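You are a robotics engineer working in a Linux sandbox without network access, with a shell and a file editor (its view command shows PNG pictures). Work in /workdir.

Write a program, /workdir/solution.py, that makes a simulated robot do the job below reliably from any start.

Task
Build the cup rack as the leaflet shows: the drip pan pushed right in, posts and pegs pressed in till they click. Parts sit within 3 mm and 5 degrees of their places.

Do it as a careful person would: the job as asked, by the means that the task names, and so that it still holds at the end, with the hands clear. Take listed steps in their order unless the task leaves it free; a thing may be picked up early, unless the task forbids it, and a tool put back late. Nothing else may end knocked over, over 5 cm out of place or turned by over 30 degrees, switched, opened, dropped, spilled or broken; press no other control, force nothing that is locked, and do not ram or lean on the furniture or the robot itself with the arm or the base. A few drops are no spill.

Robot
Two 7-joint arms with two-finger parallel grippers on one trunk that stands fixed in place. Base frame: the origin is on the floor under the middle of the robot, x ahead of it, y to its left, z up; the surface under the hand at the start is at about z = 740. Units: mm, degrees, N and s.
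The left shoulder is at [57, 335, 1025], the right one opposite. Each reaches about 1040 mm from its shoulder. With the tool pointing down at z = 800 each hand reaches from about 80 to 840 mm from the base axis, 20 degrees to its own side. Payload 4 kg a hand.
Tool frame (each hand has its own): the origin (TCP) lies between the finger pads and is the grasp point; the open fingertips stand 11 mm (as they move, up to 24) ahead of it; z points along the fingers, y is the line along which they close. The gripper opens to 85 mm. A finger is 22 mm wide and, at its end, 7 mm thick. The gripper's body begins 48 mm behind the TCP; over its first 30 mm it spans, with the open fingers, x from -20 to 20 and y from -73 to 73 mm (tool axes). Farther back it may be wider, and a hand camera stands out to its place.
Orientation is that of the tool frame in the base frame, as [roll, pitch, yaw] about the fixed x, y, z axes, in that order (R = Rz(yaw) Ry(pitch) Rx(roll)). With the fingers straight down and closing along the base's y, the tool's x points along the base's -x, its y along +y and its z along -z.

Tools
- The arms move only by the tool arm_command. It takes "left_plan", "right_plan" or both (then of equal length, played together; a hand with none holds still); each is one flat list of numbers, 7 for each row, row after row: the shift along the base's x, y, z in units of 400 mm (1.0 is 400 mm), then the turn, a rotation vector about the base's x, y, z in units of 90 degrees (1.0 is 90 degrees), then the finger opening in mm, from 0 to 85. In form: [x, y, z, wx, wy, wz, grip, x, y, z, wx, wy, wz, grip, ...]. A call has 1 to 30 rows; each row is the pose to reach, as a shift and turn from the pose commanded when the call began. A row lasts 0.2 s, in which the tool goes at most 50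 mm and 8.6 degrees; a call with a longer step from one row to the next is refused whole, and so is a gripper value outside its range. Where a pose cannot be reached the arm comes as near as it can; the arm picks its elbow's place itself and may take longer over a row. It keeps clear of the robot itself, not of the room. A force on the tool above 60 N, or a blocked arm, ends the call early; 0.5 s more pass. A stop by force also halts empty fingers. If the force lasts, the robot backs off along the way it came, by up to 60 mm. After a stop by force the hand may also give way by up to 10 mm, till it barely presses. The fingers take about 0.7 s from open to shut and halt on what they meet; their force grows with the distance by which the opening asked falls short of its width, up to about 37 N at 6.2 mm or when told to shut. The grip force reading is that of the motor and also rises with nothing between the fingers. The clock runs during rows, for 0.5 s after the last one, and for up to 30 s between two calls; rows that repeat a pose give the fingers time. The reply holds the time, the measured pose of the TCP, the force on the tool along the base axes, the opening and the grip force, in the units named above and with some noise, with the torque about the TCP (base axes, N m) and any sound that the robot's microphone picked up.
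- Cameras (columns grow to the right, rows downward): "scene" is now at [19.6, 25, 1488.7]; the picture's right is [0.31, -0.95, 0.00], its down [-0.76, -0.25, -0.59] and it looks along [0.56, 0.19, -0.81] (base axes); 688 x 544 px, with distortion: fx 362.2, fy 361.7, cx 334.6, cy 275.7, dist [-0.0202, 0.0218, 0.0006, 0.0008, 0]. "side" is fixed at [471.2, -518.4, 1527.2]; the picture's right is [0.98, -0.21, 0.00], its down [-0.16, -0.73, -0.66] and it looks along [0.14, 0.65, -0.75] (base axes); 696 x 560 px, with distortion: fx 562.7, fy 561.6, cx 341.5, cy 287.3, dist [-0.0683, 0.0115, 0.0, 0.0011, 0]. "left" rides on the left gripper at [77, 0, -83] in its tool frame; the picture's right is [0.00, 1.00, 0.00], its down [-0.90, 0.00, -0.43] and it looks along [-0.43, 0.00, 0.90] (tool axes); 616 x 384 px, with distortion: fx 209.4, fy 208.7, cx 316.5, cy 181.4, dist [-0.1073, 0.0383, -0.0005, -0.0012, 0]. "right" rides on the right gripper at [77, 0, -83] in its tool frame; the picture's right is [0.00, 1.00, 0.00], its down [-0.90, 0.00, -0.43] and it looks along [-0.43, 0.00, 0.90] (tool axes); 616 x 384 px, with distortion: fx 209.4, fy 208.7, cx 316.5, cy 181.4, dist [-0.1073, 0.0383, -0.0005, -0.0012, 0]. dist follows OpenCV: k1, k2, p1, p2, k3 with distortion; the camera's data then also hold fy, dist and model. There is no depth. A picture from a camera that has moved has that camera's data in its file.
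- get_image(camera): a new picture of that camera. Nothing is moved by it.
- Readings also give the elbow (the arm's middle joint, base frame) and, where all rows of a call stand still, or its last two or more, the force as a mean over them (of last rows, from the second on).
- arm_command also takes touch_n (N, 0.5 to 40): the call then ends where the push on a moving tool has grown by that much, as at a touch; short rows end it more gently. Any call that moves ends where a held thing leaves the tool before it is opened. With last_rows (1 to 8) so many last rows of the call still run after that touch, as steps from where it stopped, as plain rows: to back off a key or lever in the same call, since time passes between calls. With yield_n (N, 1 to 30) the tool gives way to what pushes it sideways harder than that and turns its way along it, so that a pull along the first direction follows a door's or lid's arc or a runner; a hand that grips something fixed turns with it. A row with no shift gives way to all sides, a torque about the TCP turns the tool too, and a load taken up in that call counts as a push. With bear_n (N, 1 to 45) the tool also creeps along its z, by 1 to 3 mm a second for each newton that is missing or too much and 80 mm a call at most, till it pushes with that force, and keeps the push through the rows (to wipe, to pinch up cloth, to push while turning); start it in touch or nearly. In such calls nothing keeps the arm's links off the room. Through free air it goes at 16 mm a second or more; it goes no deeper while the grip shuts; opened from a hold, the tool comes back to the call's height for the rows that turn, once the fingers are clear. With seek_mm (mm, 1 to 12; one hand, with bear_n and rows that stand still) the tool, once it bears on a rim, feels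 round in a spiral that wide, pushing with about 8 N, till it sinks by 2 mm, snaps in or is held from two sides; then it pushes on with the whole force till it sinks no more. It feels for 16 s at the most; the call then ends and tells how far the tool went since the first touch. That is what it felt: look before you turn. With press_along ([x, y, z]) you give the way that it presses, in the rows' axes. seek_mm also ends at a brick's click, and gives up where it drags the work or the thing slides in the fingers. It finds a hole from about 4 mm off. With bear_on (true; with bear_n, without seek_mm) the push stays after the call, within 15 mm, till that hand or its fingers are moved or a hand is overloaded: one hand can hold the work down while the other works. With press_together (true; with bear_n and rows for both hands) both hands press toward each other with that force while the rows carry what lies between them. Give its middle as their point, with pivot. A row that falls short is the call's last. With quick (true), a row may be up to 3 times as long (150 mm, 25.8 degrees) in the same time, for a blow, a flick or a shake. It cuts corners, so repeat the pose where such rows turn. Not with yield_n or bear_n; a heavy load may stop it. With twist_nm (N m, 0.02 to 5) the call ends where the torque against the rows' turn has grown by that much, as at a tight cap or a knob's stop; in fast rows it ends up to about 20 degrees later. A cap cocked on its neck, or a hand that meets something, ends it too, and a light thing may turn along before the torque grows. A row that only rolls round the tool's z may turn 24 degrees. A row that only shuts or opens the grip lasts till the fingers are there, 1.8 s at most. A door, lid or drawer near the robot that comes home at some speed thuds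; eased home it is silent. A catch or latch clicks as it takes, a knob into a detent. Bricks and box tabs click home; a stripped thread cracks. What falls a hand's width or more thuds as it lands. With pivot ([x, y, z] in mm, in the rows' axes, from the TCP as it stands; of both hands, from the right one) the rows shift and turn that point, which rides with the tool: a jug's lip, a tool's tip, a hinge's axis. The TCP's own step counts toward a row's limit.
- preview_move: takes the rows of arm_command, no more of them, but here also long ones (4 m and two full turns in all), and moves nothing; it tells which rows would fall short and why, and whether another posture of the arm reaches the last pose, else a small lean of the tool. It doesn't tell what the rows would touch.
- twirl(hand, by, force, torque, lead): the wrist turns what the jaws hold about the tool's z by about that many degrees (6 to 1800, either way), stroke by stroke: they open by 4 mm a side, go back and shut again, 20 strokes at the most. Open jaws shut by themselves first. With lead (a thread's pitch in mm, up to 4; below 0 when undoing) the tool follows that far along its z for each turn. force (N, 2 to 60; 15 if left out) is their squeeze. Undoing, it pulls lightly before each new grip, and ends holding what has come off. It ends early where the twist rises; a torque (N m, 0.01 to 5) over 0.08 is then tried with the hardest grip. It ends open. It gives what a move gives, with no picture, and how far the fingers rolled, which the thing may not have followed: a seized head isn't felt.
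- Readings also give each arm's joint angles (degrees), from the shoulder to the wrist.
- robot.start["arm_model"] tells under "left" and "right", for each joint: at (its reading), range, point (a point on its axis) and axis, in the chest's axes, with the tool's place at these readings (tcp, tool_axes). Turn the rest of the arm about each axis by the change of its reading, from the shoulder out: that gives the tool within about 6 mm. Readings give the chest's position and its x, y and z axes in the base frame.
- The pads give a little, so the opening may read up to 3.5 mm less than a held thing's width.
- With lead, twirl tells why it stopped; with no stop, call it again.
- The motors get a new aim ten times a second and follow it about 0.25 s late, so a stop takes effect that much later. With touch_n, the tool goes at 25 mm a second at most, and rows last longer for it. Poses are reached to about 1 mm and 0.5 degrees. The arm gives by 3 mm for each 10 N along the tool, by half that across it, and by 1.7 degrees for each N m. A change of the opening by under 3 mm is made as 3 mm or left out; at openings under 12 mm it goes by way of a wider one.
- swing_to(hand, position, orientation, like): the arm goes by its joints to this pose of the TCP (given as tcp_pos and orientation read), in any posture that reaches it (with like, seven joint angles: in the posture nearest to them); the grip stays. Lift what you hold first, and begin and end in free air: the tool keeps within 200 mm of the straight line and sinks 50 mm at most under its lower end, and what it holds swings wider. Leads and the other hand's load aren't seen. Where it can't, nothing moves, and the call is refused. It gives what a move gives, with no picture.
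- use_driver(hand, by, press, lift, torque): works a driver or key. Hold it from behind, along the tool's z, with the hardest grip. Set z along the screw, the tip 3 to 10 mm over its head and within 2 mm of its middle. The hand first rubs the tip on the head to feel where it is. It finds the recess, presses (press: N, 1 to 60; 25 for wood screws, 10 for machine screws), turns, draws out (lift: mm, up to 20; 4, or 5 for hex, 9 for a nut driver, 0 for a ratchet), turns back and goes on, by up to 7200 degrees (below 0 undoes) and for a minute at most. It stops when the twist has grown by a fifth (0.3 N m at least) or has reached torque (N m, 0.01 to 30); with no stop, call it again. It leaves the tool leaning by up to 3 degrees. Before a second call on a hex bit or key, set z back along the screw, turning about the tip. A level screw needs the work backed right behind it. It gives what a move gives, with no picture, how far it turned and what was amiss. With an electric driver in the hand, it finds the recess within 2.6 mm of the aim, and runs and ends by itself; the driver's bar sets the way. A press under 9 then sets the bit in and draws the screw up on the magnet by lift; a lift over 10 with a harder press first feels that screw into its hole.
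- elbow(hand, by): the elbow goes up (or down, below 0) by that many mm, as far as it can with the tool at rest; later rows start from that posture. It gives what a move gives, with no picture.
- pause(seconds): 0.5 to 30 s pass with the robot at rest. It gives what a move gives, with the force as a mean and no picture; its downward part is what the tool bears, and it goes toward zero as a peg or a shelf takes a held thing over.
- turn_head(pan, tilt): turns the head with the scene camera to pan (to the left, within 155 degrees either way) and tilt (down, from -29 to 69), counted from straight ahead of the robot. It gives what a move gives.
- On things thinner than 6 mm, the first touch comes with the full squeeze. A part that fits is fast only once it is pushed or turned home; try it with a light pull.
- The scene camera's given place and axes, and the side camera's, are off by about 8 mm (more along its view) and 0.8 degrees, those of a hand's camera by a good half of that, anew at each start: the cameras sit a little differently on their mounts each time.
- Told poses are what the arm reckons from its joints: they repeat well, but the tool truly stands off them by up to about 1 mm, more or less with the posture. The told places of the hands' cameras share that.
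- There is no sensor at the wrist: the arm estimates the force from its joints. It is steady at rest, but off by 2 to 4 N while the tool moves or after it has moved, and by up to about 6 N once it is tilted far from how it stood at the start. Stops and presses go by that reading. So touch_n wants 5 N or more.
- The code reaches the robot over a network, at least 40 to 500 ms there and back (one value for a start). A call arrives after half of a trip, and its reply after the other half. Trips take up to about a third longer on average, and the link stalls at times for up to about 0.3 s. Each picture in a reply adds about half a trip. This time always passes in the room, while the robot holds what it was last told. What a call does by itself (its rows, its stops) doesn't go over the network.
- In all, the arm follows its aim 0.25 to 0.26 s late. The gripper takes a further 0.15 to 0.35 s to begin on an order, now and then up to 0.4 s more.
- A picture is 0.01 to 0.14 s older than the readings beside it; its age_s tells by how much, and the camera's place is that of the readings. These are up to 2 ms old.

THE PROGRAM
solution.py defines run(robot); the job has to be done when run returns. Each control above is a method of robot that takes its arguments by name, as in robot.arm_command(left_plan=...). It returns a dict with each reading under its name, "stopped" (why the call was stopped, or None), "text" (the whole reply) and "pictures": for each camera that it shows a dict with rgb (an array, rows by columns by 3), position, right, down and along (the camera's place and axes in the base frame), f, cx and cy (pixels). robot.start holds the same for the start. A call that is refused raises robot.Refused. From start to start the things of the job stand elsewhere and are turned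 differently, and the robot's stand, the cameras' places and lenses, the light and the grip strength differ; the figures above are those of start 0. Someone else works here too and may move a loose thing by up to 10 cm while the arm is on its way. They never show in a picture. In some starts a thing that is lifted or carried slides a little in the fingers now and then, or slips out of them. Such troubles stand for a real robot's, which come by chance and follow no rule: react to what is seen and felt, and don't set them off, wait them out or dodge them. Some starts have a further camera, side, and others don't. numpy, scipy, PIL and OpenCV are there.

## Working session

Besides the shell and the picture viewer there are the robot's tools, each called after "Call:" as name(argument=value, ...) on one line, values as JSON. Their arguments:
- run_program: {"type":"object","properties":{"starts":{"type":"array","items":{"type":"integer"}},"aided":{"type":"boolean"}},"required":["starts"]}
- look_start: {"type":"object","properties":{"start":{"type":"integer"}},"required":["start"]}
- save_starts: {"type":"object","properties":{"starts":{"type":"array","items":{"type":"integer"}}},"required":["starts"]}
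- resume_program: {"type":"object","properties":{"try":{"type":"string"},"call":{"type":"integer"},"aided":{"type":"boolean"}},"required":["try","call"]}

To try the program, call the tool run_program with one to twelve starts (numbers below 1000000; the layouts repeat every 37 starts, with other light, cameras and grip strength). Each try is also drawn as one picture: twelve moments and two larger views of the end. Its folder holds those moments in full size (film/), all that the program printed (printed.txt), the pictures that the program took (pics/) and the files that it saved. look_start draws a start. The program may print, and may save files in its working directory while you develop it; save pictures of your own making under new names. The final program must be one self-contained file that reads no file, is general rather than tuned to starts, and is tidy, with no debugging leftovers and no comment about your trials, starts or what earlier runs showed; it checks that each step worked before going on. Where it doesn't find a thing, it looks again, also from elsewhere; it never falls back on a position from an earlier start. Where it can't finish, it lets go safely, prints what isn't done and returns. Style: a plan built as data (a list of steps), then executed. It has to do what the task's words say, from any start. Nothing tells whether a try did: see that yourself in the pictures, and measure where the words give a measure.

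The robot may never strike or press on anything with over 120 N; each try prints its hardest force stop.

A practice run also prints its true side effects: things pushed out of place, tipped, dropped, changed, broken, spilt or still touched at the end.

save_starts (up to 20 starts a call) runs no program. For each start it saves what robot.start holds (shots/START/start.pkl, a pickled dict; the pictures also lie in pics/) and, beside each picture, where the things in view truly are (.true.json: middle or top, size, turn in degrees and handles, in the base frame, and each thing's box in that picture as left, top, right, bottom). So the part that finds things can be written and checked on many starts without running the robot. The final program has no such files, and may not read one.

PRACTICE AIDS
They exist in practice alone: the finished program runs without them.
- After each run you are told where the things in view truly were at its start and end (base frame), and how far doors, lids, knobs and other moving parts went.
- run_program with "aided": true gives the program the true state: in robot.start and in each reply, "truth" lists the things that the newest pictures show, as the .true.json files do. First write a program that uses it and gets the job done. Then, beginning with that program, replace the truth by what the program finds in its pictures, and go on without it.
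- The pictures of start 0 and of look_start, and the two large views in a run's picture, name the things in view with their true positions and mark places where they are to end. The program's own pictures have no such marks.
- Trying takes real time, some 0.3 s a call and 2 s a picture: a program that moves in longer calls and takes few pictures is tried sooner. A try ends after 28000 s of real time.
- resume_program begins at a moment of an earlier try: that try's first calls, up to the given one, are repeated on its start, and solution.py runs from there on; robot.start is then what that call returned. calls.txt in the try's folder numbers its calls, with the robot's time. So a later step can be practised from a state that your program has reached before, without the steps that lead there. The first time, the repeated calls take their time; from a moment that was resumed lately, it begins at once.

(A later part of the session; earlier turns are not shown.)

Call:
run_program(starts=[4,10,11,12,13,14,15,16,17,18], aided=true)

```text
start 4: the program ran to its end; ended at 860 s after 415 calls; force stops 0; side effects: none; picture: runs/023_start4/film.png
truly, at the start (base frame, mm): cup rack base middle [699.0, 129.0, 768.0], turned -92.0 degrees; drip pan middle [782.0, -171.0, 755.0], turned -89.0 degrees; saucer comb middle [867.0, 525.0, 763.0], turned -119.0 degrees; chopstick holder middle [841.0, -312.0, 780.0], turned -83.0 degrees; divider middle [575.0, 40.0, 789.0], turned -93.0 degrees; upper tier middle [643.0, 445.0, 752.0], turned 91.0 degrees; carrying bar middle [485.0, 311.0, 757.0], turned -34.0 degrees; carrying bar middle [521.0, 143.0, 757.0], turned -114.0 degrees; rack post middle [641.0, -100.0, 816.0], turned 90.0 degrees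; rack post middle [641.0, -160.0, 816.0], turned 90.0 degrees; rack post middle [641.0, -220.0, 816.0], turned 90.0 degrees; rack post middle [641.0, -280.0, 816.0], turned 90.0 degrees; cup peg middle [505.0, -153.0, 748.0], turned 118.0 degrees; cup peg middle [555.0, -266.0, 748.0], turned -157.0 degrees; cup peg middle [539.0, -331.0, 748.0], turned -67.0 degrees; post block middle [619.0, -190.0, 752.0], turned -90.0 degrees
truly, at the end (base frame, mm): cup rack base middle [463.0, -80.0, 768.0], turned -130.0 degrees; drip pan middle [452.0, -70.0, 759.0], turned -130.0 degrees; saucer comb middle [464.0, -80.0, 791.0], turned 50.0 degrees; chopstick holder middle [386.0, -172.0, 785.0], turned -130.0 degrees; divider middle [384.0, -175.0, 794.0], turned -130.0 degrees; upper tier middle [464.0, -80.0, 893.0], turned -130.0 degrees; carrying bar middle [533.0, 2.0, 922.0], turned 50.0 degrees; carrying bar middle [394.0, -163.0, 922.0], turned 50.0 degrees; rack post middle [438.0, -201.0, 848.0], turned 62.0 degrees; rack post middle [488.0, 40.0, 848.0], turned 61.0 degrees; rack post middle [349.0, -126.0, 848.0], turned 49.0 degrees; rack post middle [577.0, -35.0, 848.0], turned 50.0 degrees; cup peg middle [464.0, -80.0, 919.0], turned 74.0 degrees; cup peg middle [502.0, -34.0, 919.0], turned -122.0 degrees; cup peg middle [425.0, -126.0, 919.0], turned -51.0 degrees; sealing ring middle [594.0, -545.0, 754.0], turned 90.0 degrees

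start 10: the program ran to its end; ended at 1030 s after 455 calls; force stops 1, the hardest at 60 N; side effects: none; picture: runs/023_start10/film.png
truly, at the start (base frame, mm): cup rack base middle [522.0, 247.0, 768.0], turned -140.0 degrees; drip pan middle [712.0, -56.0, 755.0], turned -90.0 degrees; saucer comb middle [825.0, 574.0, 763.0], turned 32.0 degrees; chopstick holder middle [738.0, -199.0, 780.0], turned -96.0 degrees; divider middle [498.0, 70.0, 789.0], turned -91.0 degrees; upper tier middle [502.0, 599.0, 752.0], turned -47.0 degrees; carrying bar middle [771.0, 344.0, 757.0], turned 175.0 degrees; carrying bar middle [707.0, 179.0, 757.0], turned -170.0 degrees; rack post middle [586.0, -31.0, 816.0], turned 95.0 degrees; rack post middle [591.0, -91.0, 816.0], turned 95.0 degrees; rack post middle [596.0, -150.0, 816.0], turned 95.0 degrees; rack post middle [602.0, -210.0, 816.0], turned 95.0 degrees; cup peg middle [439.0, -5.0, 748.0], turned 61.0 degrees; cup peg middle [470.0, -51.0, 748.0], turned 70.0 degrees; cup peg middle [475.0, -189.0, 748.0], turned -46.0 degrees; post block middle [572.0, -122.0, 752.0], turned -85.0 degrees
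truly, at the end (base frame, mm): cup rack base middle [403.0, 242.0, 768.0], turned -31.0 degrees; drip pan middle [395.0, 228.0, 759.0], turned -31.0 degrees; saucer comb middle [404.0, 242.0, 791.0], turned -30.0 degrees; chopstick holder middle [505.0, 180.0, 785.0], turned -31.0 degrees; divider middle [509.0, 178.0, 794.0], turned 149.0 degrees; upper tier middle [403.0, 242.0, 893.0], turned 149.0 degrees; carrying bar middle [311.0, 297.0, 922.0], turned -31.0 degrees; carrying bar middle [496.0, 186.0, 922.0], turned 149.0 degrees; rack post middle [525.0, 236.0, 848.0], turned 160.0 degrees; rack post middle [466.0, 137.0, 848.0], turned 149.0 degrees; rack post middle [280.0, 247.0, 848.0], turned 29.0 degrees; rack post middle [340.0, 347.0, 848.0], turned -106.0 degrees; cup peg middle [455.0, 211.0, 919.0], turned -42.0 degrees; cup peg middle [352.0, 272.0, 919.0], turned -10.0 degrees; cup peg middle [403.0, 242.0, 919.0], turned -50.0 degrees; sealing ring middle [544.0, -445.0, 754.0], turned 90.0 degrees

start 11: the program ran to its end; ended at 850 s after 413 calls; force stops 0; side effects: none; picture: runs/023_start11/film.png
truly, at the start (base frame, mm): cup rack base middle [559.0, 194.0, 768.0], turned -143.0 degrees; drip pan middle [724.0, -115.0, 755.0], turned -90.0 degrees; saucer comb middle [817.0, 559.0, 763.0], turned -44.0 degrees; chopstick holder middle [724.0, -261.0, 780.0], turned -106.0 degrees; divider middle [476.0, 19.0, 789.0], turned -91.0 degrees; upper tier middle [527.0, 513.0, 752.0], turned 57.0 degrees; carrying bar middle [736.0, 268.0, 757.0], turned -179.0 degrees; carrying bar middle [735.0, 106.0, 757.0], turned 171.0 degrees; rack post middle [591.0, -50.0, 816.0], turned 90.0 degrees; rack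 post middle [591.0, -110.0, 816.0], turned 90.0 degrees; rack post middle [591.0, -170.0, 816.0], turned 90.0 degrees; rack post middle [591.0, -230.0, 816.0], turned 90.0 degrees; cup peg middle [513.0, -89.0, 748.0], turned 169.0 degrees; cup peg middle [486.0, -199.0, 748.0], turned 105.0 degrees; cup peg middle [556.0, -277.0, 748.0], turned -98.0 degrees; slotted block middle [476.0, 19.0, 752.0], turned -91.0 degrees
truly, at the end (base frame, mm): cup rack base middle [401.0, 117.0, 768.0], turned -140.0 degrees; drip pan middle [391.0, 129.0, 759.0], turned -141.0 degrees; saucer comb middle [402.0, 118.0, 791.0], turned 39.0 degrees; chopstick holder middle [309.0, 42.0, 785.0], turned -140.0 degrees; divider middle [305.0, 39.0, 794.0], turned 40.0 degrees; upper tier middle [401.0, 117.0, 893.0], turned -141.0 degrees; carrying bar middle [318.0, 49.0, 922.0], turned 40.0 degrees; carrying bar middle [485.0, 186.0, 922.0], turned 39.0 degrees; rack post middle [522.0, 142.0, 848.0], turned 39.0 degrees; rack post middle [448.0, 231.0, 848.0], turned 39.0 degrees; rack post middle [281.0, 93.0, 848.0], turned 40.0 degrees; rack post middle [355.0, 4.0, 848.0], turned 40.0 degrees; cup peg middle [448.0, 155.0, 919.0], turned -151.0 degrees; cup peg middle [355.0, 79.0, 919.0], turned -131.0 degrees; cup peg middle [401.0, 117.0, 919.0], turned -133.0 degrees; sealing ring middle [544.0, -495.0, 754.0], turned 90.0 degrees

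start 12: the program ran to its end; ended at 2204 s after 786 calls; force stops 0; side effects: none; picture: runs/023_start12/film.png
truly, at the start (base frame, mm): cup rack base middle [576.0, 195.0, 768.0], turned -14.0 degrees; drip pan middle [724.0, -115.0, 755.0], turned -90.0 degrees; saucer comb middle [833.0, 546.0, 763.0], turned -95.0 degrees; chopstick holder middle [760.0, -250.0, 780.0], turned -94.0 degrees; divider middle [549.0, 46.0, 789.0], turned -107.0 degrees; upper tier middle [539.0, 450.0, 752.0], turned -57.0 degrees; carrying bar middle [749.0, 276.0, 757.0], turned 177.0 degrees; carrying bar middle [752.0, 74.0, 757.0], turned 176.0 degrees; rack post middle [596.0, -88.0, 816.0], turned 94.0 degrees; rack post middle [600.0, -148.0, 816.0], turned 94.0 degrees; rack post middle [603.0, -208.0, 816.0], turned 94.0 degrees; rack post middle [607.0, -267.0, 816.0], turned 94.0 degrees; cup peg middle [480.0, 6.0, 748.0], turned -103.0 degrees; cup peg middle [484.0, -104.0, 748.0], turned 162.0 degrees; cup peg middle [500.0, -206.0, 748.0], turned 179.0 degrees; post block middle [580.0, -179.0, 752.0], turned -86.0 degrees
truly, at the end (base frame, mm): cup rack base middle [423.0, 224.0, 768.0], turned -30.0 degrees; drip pan middle [416.0, 210.0, 759.0], turned -30.0 degrees; saucer comb middle [423.0, 224.0, 791.0], turned 150.0 degrees; chopstick holder middle [526.0, 163.0, 785.0], turned -30.0 degrees; divider middle [529.0, 161.0, 794.0], turned 150.0 degrees; upper tier middle [423.0, 223.0, 893.0], turned 150.0 degrees; carrying bar middle [516.0, 169.0, 922.0], turned 150.0 degrees; carrying bar middle [344.0, 278.0, 860.0], turned 68.0 degrees; rack post middle [487.0, 119.0, 848.0], turned 149.0 degrees; rack post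 middle [359.0, 328.0, 848.0], turned 30.0 degrees; rack post middle [300.0, 228.0, 848.0], turned 150.0 degrees; rack post middle [545.0, 219.0, 848.0], turned -151.0 degrees; cup peg middle [371.0, 254.0, 919.0], turned 72.0 degrees; cup peg middle [423.0, 224.0, 919.0], turned -18.0 degrees; cup peg middle [475.0, 193.0, 919.0], turned 72.0 degrees; sealing ring middle [544.0, -495.0, 754.0], turned 90.0 degrees
Not done: saucer comb
Not done: carrying bar

start 13: the program ran to its end; ended at 963 s after 431 calls; force stops 0; side effects: none; picture: runs/023_start13/film.png
truly, at the start (base frame, mm): cup rack base middle [515.0, 151.0, 768.0], turned -178.0 degrees; drip pan middle [765.0, -120.0, 755.0], turned -92.0 degrees; saucer comb middle [733.0, 580.0, 763.0], turned 89.0 degrees; chopstick holder middle [796.0, -266.0, 780.0], turned -101.0 degrees; divider middle [647.0, 8.0, 789.0], turned -102.0 degrees; upper tier middle [512.0, 412.0, 752.0], turned 107.0 degrees; carrying bar middle [703.0, 141.0, 757.0], turned 2.0 degrees; carrying bar middle [756.0, 305.0, 757.0], turned -25.0 degrees; rack post middle [651.0, -92.0, 816.0], turned 92.0 degrees; rack post middle [653.0, -152.0, 816.0], turned 92.0 degrees; rack post middle [655.0, -212.0, 816.0], turned 92.0 degrees; rack post middle [658.0, -272.0, 816.0], turned 92.0 degrees; cup peg middle [498.0, -92.0, 748.0], turned -148.0 degrees; cup peg middle [577.0, -190.0, 748.0], turned -162.0 degrees; cup peg middle [501.0, -198.0, 748.0], turned 163.0 degrees; sealing ring middle [594.0, -345.0, 754.0], turned 90.0 degrees
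truly, at the end (base frame, mm): cup rack base middle [462.0, 142.0, 768.0], turned -30.0 degrees; drip pan middle [454.0, 128.0, 759.0], turned -30.0 degrees; saucer comb middle [462.0, 142.0, 791.0], turned -30.0 degrees; chopstick holder middle [565.0, 83.0, 785.0], turned -30.0 degrees; divider middle [569.0, 81.0, 794.0], turned 150.0 degrees; upper tier middle [462.0, 142.0, 893.0], turned -30.0 degrees; carrying bar middle [556.0, 88.0, 922.0], turned -30.0 degrees; carrying bar middle [368.0, 196.0, 922.0], turned 150.0 degrees; rack post middle [526.0, 38.0, 848.0], turned 150.0 degrees; rack post middle [339.0, 145.0, 848.0], turned 150.0 degrees; rack post middle [397.0, 246.0, 848.0], turned -150.0 degrees; rack post middle [584.0, 138.0, 848.0], turned 150.0 degrees; cup peg middle [514.0, 112.0, 919.0], turned -42.0 degrees; cup peg middle [410.0, 172.0, 919.0], turned -19.0 degrees; cup peg middle [462.0, 142.0, 919.0], turned -39.0 degrees; sealing ring middle [594.0, -495.0, 754.0], turned 90.0 degrees

start 14: the program ran to its end; ended at 1328 s after 593 calls; force stops 0; side effects: none; picture: runs/023_start14/film.png
truly, at the start (base frame, mm): cup rack base middle [714.0, 255.0, 768.0], turned -97.0 degrees; drip pan middle [790.0, -93.0, 755.0], turned 1.0 degrees; saucer comb middle [848.0, 587.0, 763.0], turned 2.0 degrees; chopstick holder middle [744.0, -218.0, 780.0], turned -92.0 degrees; divider middle [600.0, 82.0, 789.0], turned -89.0 degrees; upper tier middle [591.0, 555.0, 752.0], turned -34.0 degrees; carrying bar middle [466.0, 269.0, 757.0], turned -65.0 degrees; carrying bar middle [727.0, 37.0, 757.0], turned 85.0 degrees; rack post middle [611.0, -63.0, 816.0], turned 58.0 degrees; rack post middle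 [580.0, -114.0, 816.0], turned 58.0 degrees; rack post middle [548.0, -165.0, 816.0], turned 58.0 degrees; rack post middle [517.0, -216.0, 816.0], turned 58.0 degrees; cup peg middle [525.0, 0.0, 748.0], turned 58.0 degrees; cup peg middle [493.0, -102.0, 748.0], turned 169.0 degrees; cup peg middle [465.0, -138.0, 748.0], turned 157.0 degrees; post block middle [545.0, -128.0, 752.0], turned -122.0 degrees
truly, at the end (base frame, mm): cup rack base middle [337.0, 141.0, 768.0], turned 90.0 degrees; drip pan middle [353.0, 140.0, 759.0], turned 90.0 degrees; saucer comb middle [337.0, 139.0, 791.0], turned 90.0 degrees; chopstick holder middle [337.0, 260.0, 785.0], turned 90.0 degrees; divider middle [337.0, 264.0, 794.0], turned -90.0 degrees; upper tier middle [337.0, 141.0, 893.0], turned -90.0 degrees; carrying bar middle [338.0, 249.0, 922.0], turned -90.0 degrees; carrying bar middle [338.0, 33.0, 922.0], turned 90.0 degrees; rack post middle [279.0, 33.0, 848.0], turned -89.0 degrees; rack post middle [279.0, 249.0, 848.0], turned 120.0 degrees; rack post middle [395.0, 249.0, 848.0], turned 30.0 degrees; rack post middle [395.0, 33.0, 848.0], turned -153.0 degrees; cup peg middle [337.0, 201.0, 919.0], turned -124.0 degrees; cup peg middle [337.0, 81.0, 919.0], turned 101.0 degrees; cup peg middle [337.0, 141.0, 919.0], turned 81.0 degrees; sealing ring middle [594.0, -445.0, 754.0], turned 90.0 degrees

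start 15: the program ran to its end; ended at 890 s after 426 calls; force stops 0; side effects: none; picture: runs/023_start15/film.png
truly, at the start (base frame, mm): cup rack base middle [612.0, 201.0, 768.0], turned -91.0 degrees; drip pan middle [724.0, -115.0, 755.0], turned -90.0 degrees; saucer comb middle [801.0, 532.0, 763.0], turned -1.0 degrees; chopstick holder middle [888.0, -155.0, 780.0], turned 94.0 degrees; divider middle [555.0, 27.0, 789.0], turned -70.0 degrees; upper tier middle [541.0, 538.0, 752.0], turned 71.0 degrees; carrying bar middle [440.0, 265.0, 757.0], turned 110.0 degrees; carrying bar middle [743.0, 173.0, 757.0], turned -11.0 degrees; rack post middle [609.0, -71.0, 816.0], turned 92.0 degrees; rack post middle [612.0, -131.0, 816.0], turned 92.0 degrees; rack post middle [614.0, -191.0, 816.0], turned 92.0 degrees; rack post middle [617.0, -251.0, 816.0], turned 92.0 degrees; cup peg middle [502.0, -96.0, 748.0], turned -173.0 degrees; cup peg middle [567.0, -163.0, 782.0], turned 92.0 degrees; cup peg middle [482.0, -245.0, 748.0], turned -130.0 degrees; post block middle [591.0, -162.0, 752.0], turned -88.0 degrees
truly, at the end (base frame, mm): cup rack base middle [403.0, 37.0, 768.0], turned -130.0 degrees; drip pan middle [390.0, 46.0, 759.0], turned -130.0 degrees; saucer comb middle [404.0, 37.0, 791.0], turned 50.0 degrees; chopstick holder middle [327.0, -55.0, 785.0], turned -130.0 degrees; divider middle [325.0, -59.0, 794.0], turned -129.0 degrees; upper tier middle [403.0, 38.0, 893.0], turned -130.0 degrees; carrying bar middle [335.0, -46.0, 922.0], turned 50.0 degrees; carrying bar middle [472.0, 121.0, 922.0], turned 50.0 degrees; rack post middle [379.0, -83.0, 848.0], turned 50.0 degrees; rack post middle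 [427.0, 157.0, 848.0], turned 51.0 degrees; rack post middle [290.0, -9.0, 848.0], turned 51.0 degrees; rack post middle [517.0, 83.0, 848.0], turned 51.0 degrees; cup peg middle [403.0, 38.0, 919.0], turned -120.0 degrees; cup peg middle [365.0, -8.0, 919.0], turned -133.0 degrees; cup peg middle [442.0, 84.0, 919.0], turned -141.0 degrees; sealing ring middle [544.0, -495.0, 754.0], turned 90.0 degrees

start 16: the program ran to its end; ended at 899 s after 410 calls; force stops 0; side effects: none; picture: runs/023_start16/film.png
truly, at the start (base frame, mm): cup rack base middle [640.0, 139.0, 768.0], turned -91.0 degrees; drip pan middle [713.0, -138.0, 755.0], turned -89.0 degrees; saucer comb middle [768.0, 478.0, 763.0], turned 145.0 degrees; chopstick holder middle [740.0, -318.0, 780.0], turned 88.0 degrees; divider middle [426.0, 28.0, 789.0], turned -71.0 degrees; upper tier middle [489.0, 460.0, 752.0], turned -154.0 degrees; carrying bar middle [761.0, 159.0, 757.0], turned -175.0 degrees; carrying bar middle [421.0, 235.0, 757.0], turned 108.0 degrees; rack post middle [591.0, -100.0, 816.0], turned 90.0 degrees; rack post middle [591.0, -160.0, 816.0], turned 90.0 degrees; rack post middle [591.0, -220.0, 816.0], turned 90.0 degrees; rack post middle [591.0, -280.0, 816.0], turned 90.0 degrees; cup peg middle [464.0, -148.0, 748.0], turned -144.0 degrees; cup peg middle [511.0, -172.0, 748.0], turned 170.0 degrees; cup peg middle [521.0, -329.0, 748.0], turned -140.0 degrees; slotted block middle [426.0, 28.0, 752.0], turned -71.0 degrees
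truly, at the end (base frame, mm): cup rack base middle [400.0, 159.0, 768.0], turned -140.0 degrees; drip pan middle [390.0, 170.0, 759.0], turned -140.0 degrees; saucer comb middle [400.0, 159.0, 791.0], turned -140.0 degrees; chopstick holder middle [308.0, 83.0, 785.0], turned -140.0 degrees; divider middle [305.0, 80.0, 794.0], turned -140.0 degrees; upper tier middle [400.0, 159.0, 893.0], turned 40.0 degrees; carrying bar middle [483.0, 228.0, 922.0], turned -140.0 degrees; carrying bar middle [316.0, 90.0, 922.0], turned -140.0 degrees; rack post middle [446.0, 273.0, 848.0], turned 70.0 degrees; rack post middle [354.0, 46.0, 848.0], turned 39.0 degrees; rack post middle [280.0, 135.0, 848.0], turned 40.0 degrees; rack post middle [520.0, 183.0, 848.0], turned 130.0 degrees; cup peg middle [354.0, 120.0, 919.0], turned -136.0 degrees; cup peg middle [446.0, 197.0, 919.0], turned -149.0 degrees; cup peg middle [400.0, 159.0, 919.0], turned -153.0 degrees; sealing ring middle [544.0, -545.0, 754.0], turned 90.0 degrees

start 17: the program ran to its end; ended at 956 s after 459 calls; force stops 0; side effects: none; picture: runs/023_start17/film.png
truly, at the start (base frame, mm): cup rack base middle [432.0, 177.0, 768.0], turned -170.0 degrees; drip pan middle [822.0, -119.0, 755.0], turned -87.0 degrees; saucer comb middle [813.0, 532.0, 763.0], turned 32.0 degrees; chopstick holder middle [635.0, -180.0, 780.0], turned -109.0 degrees; divider middle [561.0, 22.0, 789.0], turned -76.0 degrees; upper tier middle [538.0, 486.0, 752.0], turned 56.0 degrees; carrying bar middle [731.0, 221.0, 757.0], turned 160.0 degrees; carrying bar middle [679.0, 35.0, 757.0], turned -167.0 degrees; rack post middle [548.0, -52.0, 816.0], turned 87.0 degrees; rack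 post middle [545.0, -112.0, 816.0], turned 87.0 degrees; rack post middle [541.0, -172.0, 816.0], turned 87.0 degrees; rack post middle [538.0, -231.0, 816.0], turned 87.0 degrees; cup peg middle [390.0, -101.0, 748.0], turned -154.0 degrees; cup peg middle [450.0, -141.0, 748.0], turned -42.0 degrees; cup peg middle [458.0, -188.0, 748.0], turned -165.0 degrees; post block middle [521.0, -140.0, 752.0], turned -93.0 degrees
truly, at the end (base frame, mm): cup rack base middle [422.0, 183.0, 768.0], turned -41.0 degrees; drip pan middle [413.0, 171.0, 759.0], turned -40.0 degrees; saucer comb middle [421.0, 183.0, 791.0], turned -41.0 degrees; chopstick holder middle [513.0, 106.0, 785.0], turned -41.0 degrees; divider middle [516.0, 103.0, 794.0], turned -41.0 degrees; upper tier middle [422.0, 184.0, 893.0], turned -41.0 degrees; carrying bar middle [504.0, 114.0, 922.0], turned -41.0 degrees; carrying bar middle [340.0, 254.0, 922.0], turned 139.0 degrees; rack post middle [542.0, 157.0, 848.0], turned 140.0 degrees; rack post middle [378.0, 298.0, 848.0], turned -160.0 degrees; rack post middle [302.0, 210.0, 848.0], turned 141.0 degrees; rack post middle [466.0, 69.0, 848.0], turned 139.0 degrees; cup peg middle [468.0, 145.0, 919.0], turned -47.0 degrees; cup peg middle [422.0, 184.0, 919.0], turned 105.0 degrees; cup peg middle [377.0, 223.0, 919.0], turned -33.0 degrees; sealing ring middle [544.0, -495.0, 754.0], turned 90.0 degrees

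start 18: the program ran to its end; ended at 955 s after 406 calls; force stops 0; side effects: none; picture: runs/023_start18/film.png
truly, at the start (base frame, mm): cup rack base middle [576.0, 133.0, 768.0], turned -3.0 degrees; drip pan middle [700.0, -228.0, 755.0], turned -91.0 degrees; saucer comb middle [815.0, 460.0, 763.0], turned 82.0 degrees; chopstick holder middle [931.0, -209.0, 780.0], turned 27.0 degrees; divider middle [543.0, -95.0, 789.0], turned -91.0 degrees; upper tier middle [561.0, 421.0, 752.0], turned 36.0 degrees; carrying bar middle [746.0, 229.0, 757.0], turned -179.0 degrees; carrying bar middle [486.0, 0.0, 757.0], turned -63.0 degrees; rack post middle [586.0, -183.0, 816.0], turned 91.0 degrees; rack post middle [586.0, -243.0, 816.0], turned 91.0 degrees; rack post middle [587.0, -303.0, 816.0], turned 91.0 degrees; rack post middle [587.0, -363.0, 816.0], turned 91.0 degrees; cup peg middle [458.0, -123.0, 748.0], turned -103.0 degrees; cup peg middle [450.0, -211.0, 748.0], turned 152.0 degrees; cup peg middle [455.0, -326.0, 748.0], turned 170.0 degrees; slotted block middle [543.0, -95.0, 752.0], turned -91.0 degrees
truly, at the end (base frame, mm): cup rack base middle [403.0, 158.0, 768.0], turned -140.0 degrees; drip pan middle [392.0, 169.0, 759.0], turned -140.0 degrees; saucer comb middle [403.0, 158.0, 791.0], turned -140.0 degrees; chopstick holder middle [311.0, 81.0, 785.0], turned -140.0 degrees; divider middle [309.0, 78.0, 794.0], turned 40.0 degrees; upper tier middle [403.0, 157.0, 893.0], turned -140.0 degrees; carrying bar middle [486.0, 227.0, 922.0], turned 40.0 degrees; carrying bar middle [320.0, 88.0, 922.0], turned 40.0 degrees; rack post middle [357.0, 44.0, 848.0], turned 40.0 degrees; rack post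 middle [448.0, 271.0, 848.0], turned -140.0 degrees; rack post middle [523.0, 182.0, 848.0], turned 130.0 degrees; rack post middle [283.0, 133.0, 848.0], turned 40.0 degrees; cup peg middle [450.0, 196.0, 919.0], turned -151.0 degrees; cup peg middle [357.0, 119.0, 919.0], turned -145.0 degrees; cup peg middle [404.0, 157.0, 919.0], turned -147.0 degrees; sealing ring middle [544.0, -595.0, 754.0], turned 90.0 degrees
```

```bash
cd /workdir; ls; wc -l src/*.py; cat lg.sh sh.sh; ls runs 2>/dev/null | tail -30; cat /tmp/mem.txt | tail -3
```

```text
ba.py
ba2.py
benches
cal007.pkl
cams0.pkl
dev.py
dims.py
ed.py
geo.py
h1.pkl
h2.pkl
kin0.py
lg.sh
lib0.py
mk.sh
o1.txt
o2.txt
off.py
par.pkl
pics
pm.py
prog.py
rf.py
runs
sh.sh
shots
show.py
solution.py
src
src_013
src_old
start0
sv.py
t1.py
t10.py
t11.py
t12.py
t13.py
t14.py
t15.py
t16.py
t17.py
t18.py
t19.py
t2.py
t20.py
t21.py
t22.py
t23.py
t24.py
t25.py
t26.py
t27.py
t28.py
t29.py
t3.py
t30.py
t31.py
t32.py
t33.py
t34.py
t35.py
t36.py
t4.py
t40.py
t41.py
t42.py
t43.py
t44.py
t45.py
t46.py
t47.py
t48.py
t49.py
t5.py
t6.py
t7.py
t8.py
t9.py
tab.py
v
x_dev.py
x_drop.py
x_survey.py
   224 src/a_geom.py
    41 src/b_hand.py
   178 src/c_vision.py
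   181 src/d_arm.py
   210 src/e_parts.py
   174 src/f_search.py
   156 src/f_strays.py
   286 src/g_bench.py
   287 src/h_routes.py
   490 src/i_work.py
    50 src/j_plan.py
  2277 total
#!/bin/bash
# lg.sh run : short story of a run
for d in runs/$1*; do echo "== $d"; grep -E "SETBACK|DROP|stray|nudge|REFUSED|Error|DONE|site|  ! |leg " $d/log.txt | grep -v -E "'heard': 'snap'}|hand\): touch|slipped out|left the tool|sank and bears|since the first" | sed -E 's/the commanded pose is now the measured one//; s/stopped in row [0-9]+ //; s/ +/ /g; s/ [0-9]+s / /; s/\.[0-9]+//g; s/SETBACK (the )?/X /; s/there is no way to bring the (.*) to its place/no way \1/; s/None \{.(left|right) hand out of reach, approached as far as the arm can.: .row [0-9]+ /reach /' | awk '/DONE/{printf "%s ", substr($3,1,4); next} / leg /{printf "%s", "."; next} {m=$0; sub(/^#[0-9]+ /,"",m); if (m==last) {printf "^"; next}; last=m; printf "\n  %s | ", substr($0,1,'${2:-110}')}'; echo; done
#!/bin/bash
# sh.sh run_folder from to [width] [more filter]
awk -v a=$2 -v b=$3 '{n=substr($1,2)+0} n>=a&&n<=b' runs/$1/log.txt | grep -v -E "path|elbow|out of reach.: .row 1'|${5:-check|found}" | cut -c1-${4:-175}; echo
021_start23
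021_start26
021_start29
021_start31
021_start32
021_start33
021_start34
021_start35
021_start36
022_start0
022_start1
022_start10
022_start2
022_start3
022_start4
022_start5
022_start6
022_start7
022_start8
022_start9
023_start10
023_start11
023_start12
023_start13
023_start14
023_start15
023_start16
023_start17
023_start18
023_start4
9
Mem:            3984         644        3217          13         369        3339
9
```

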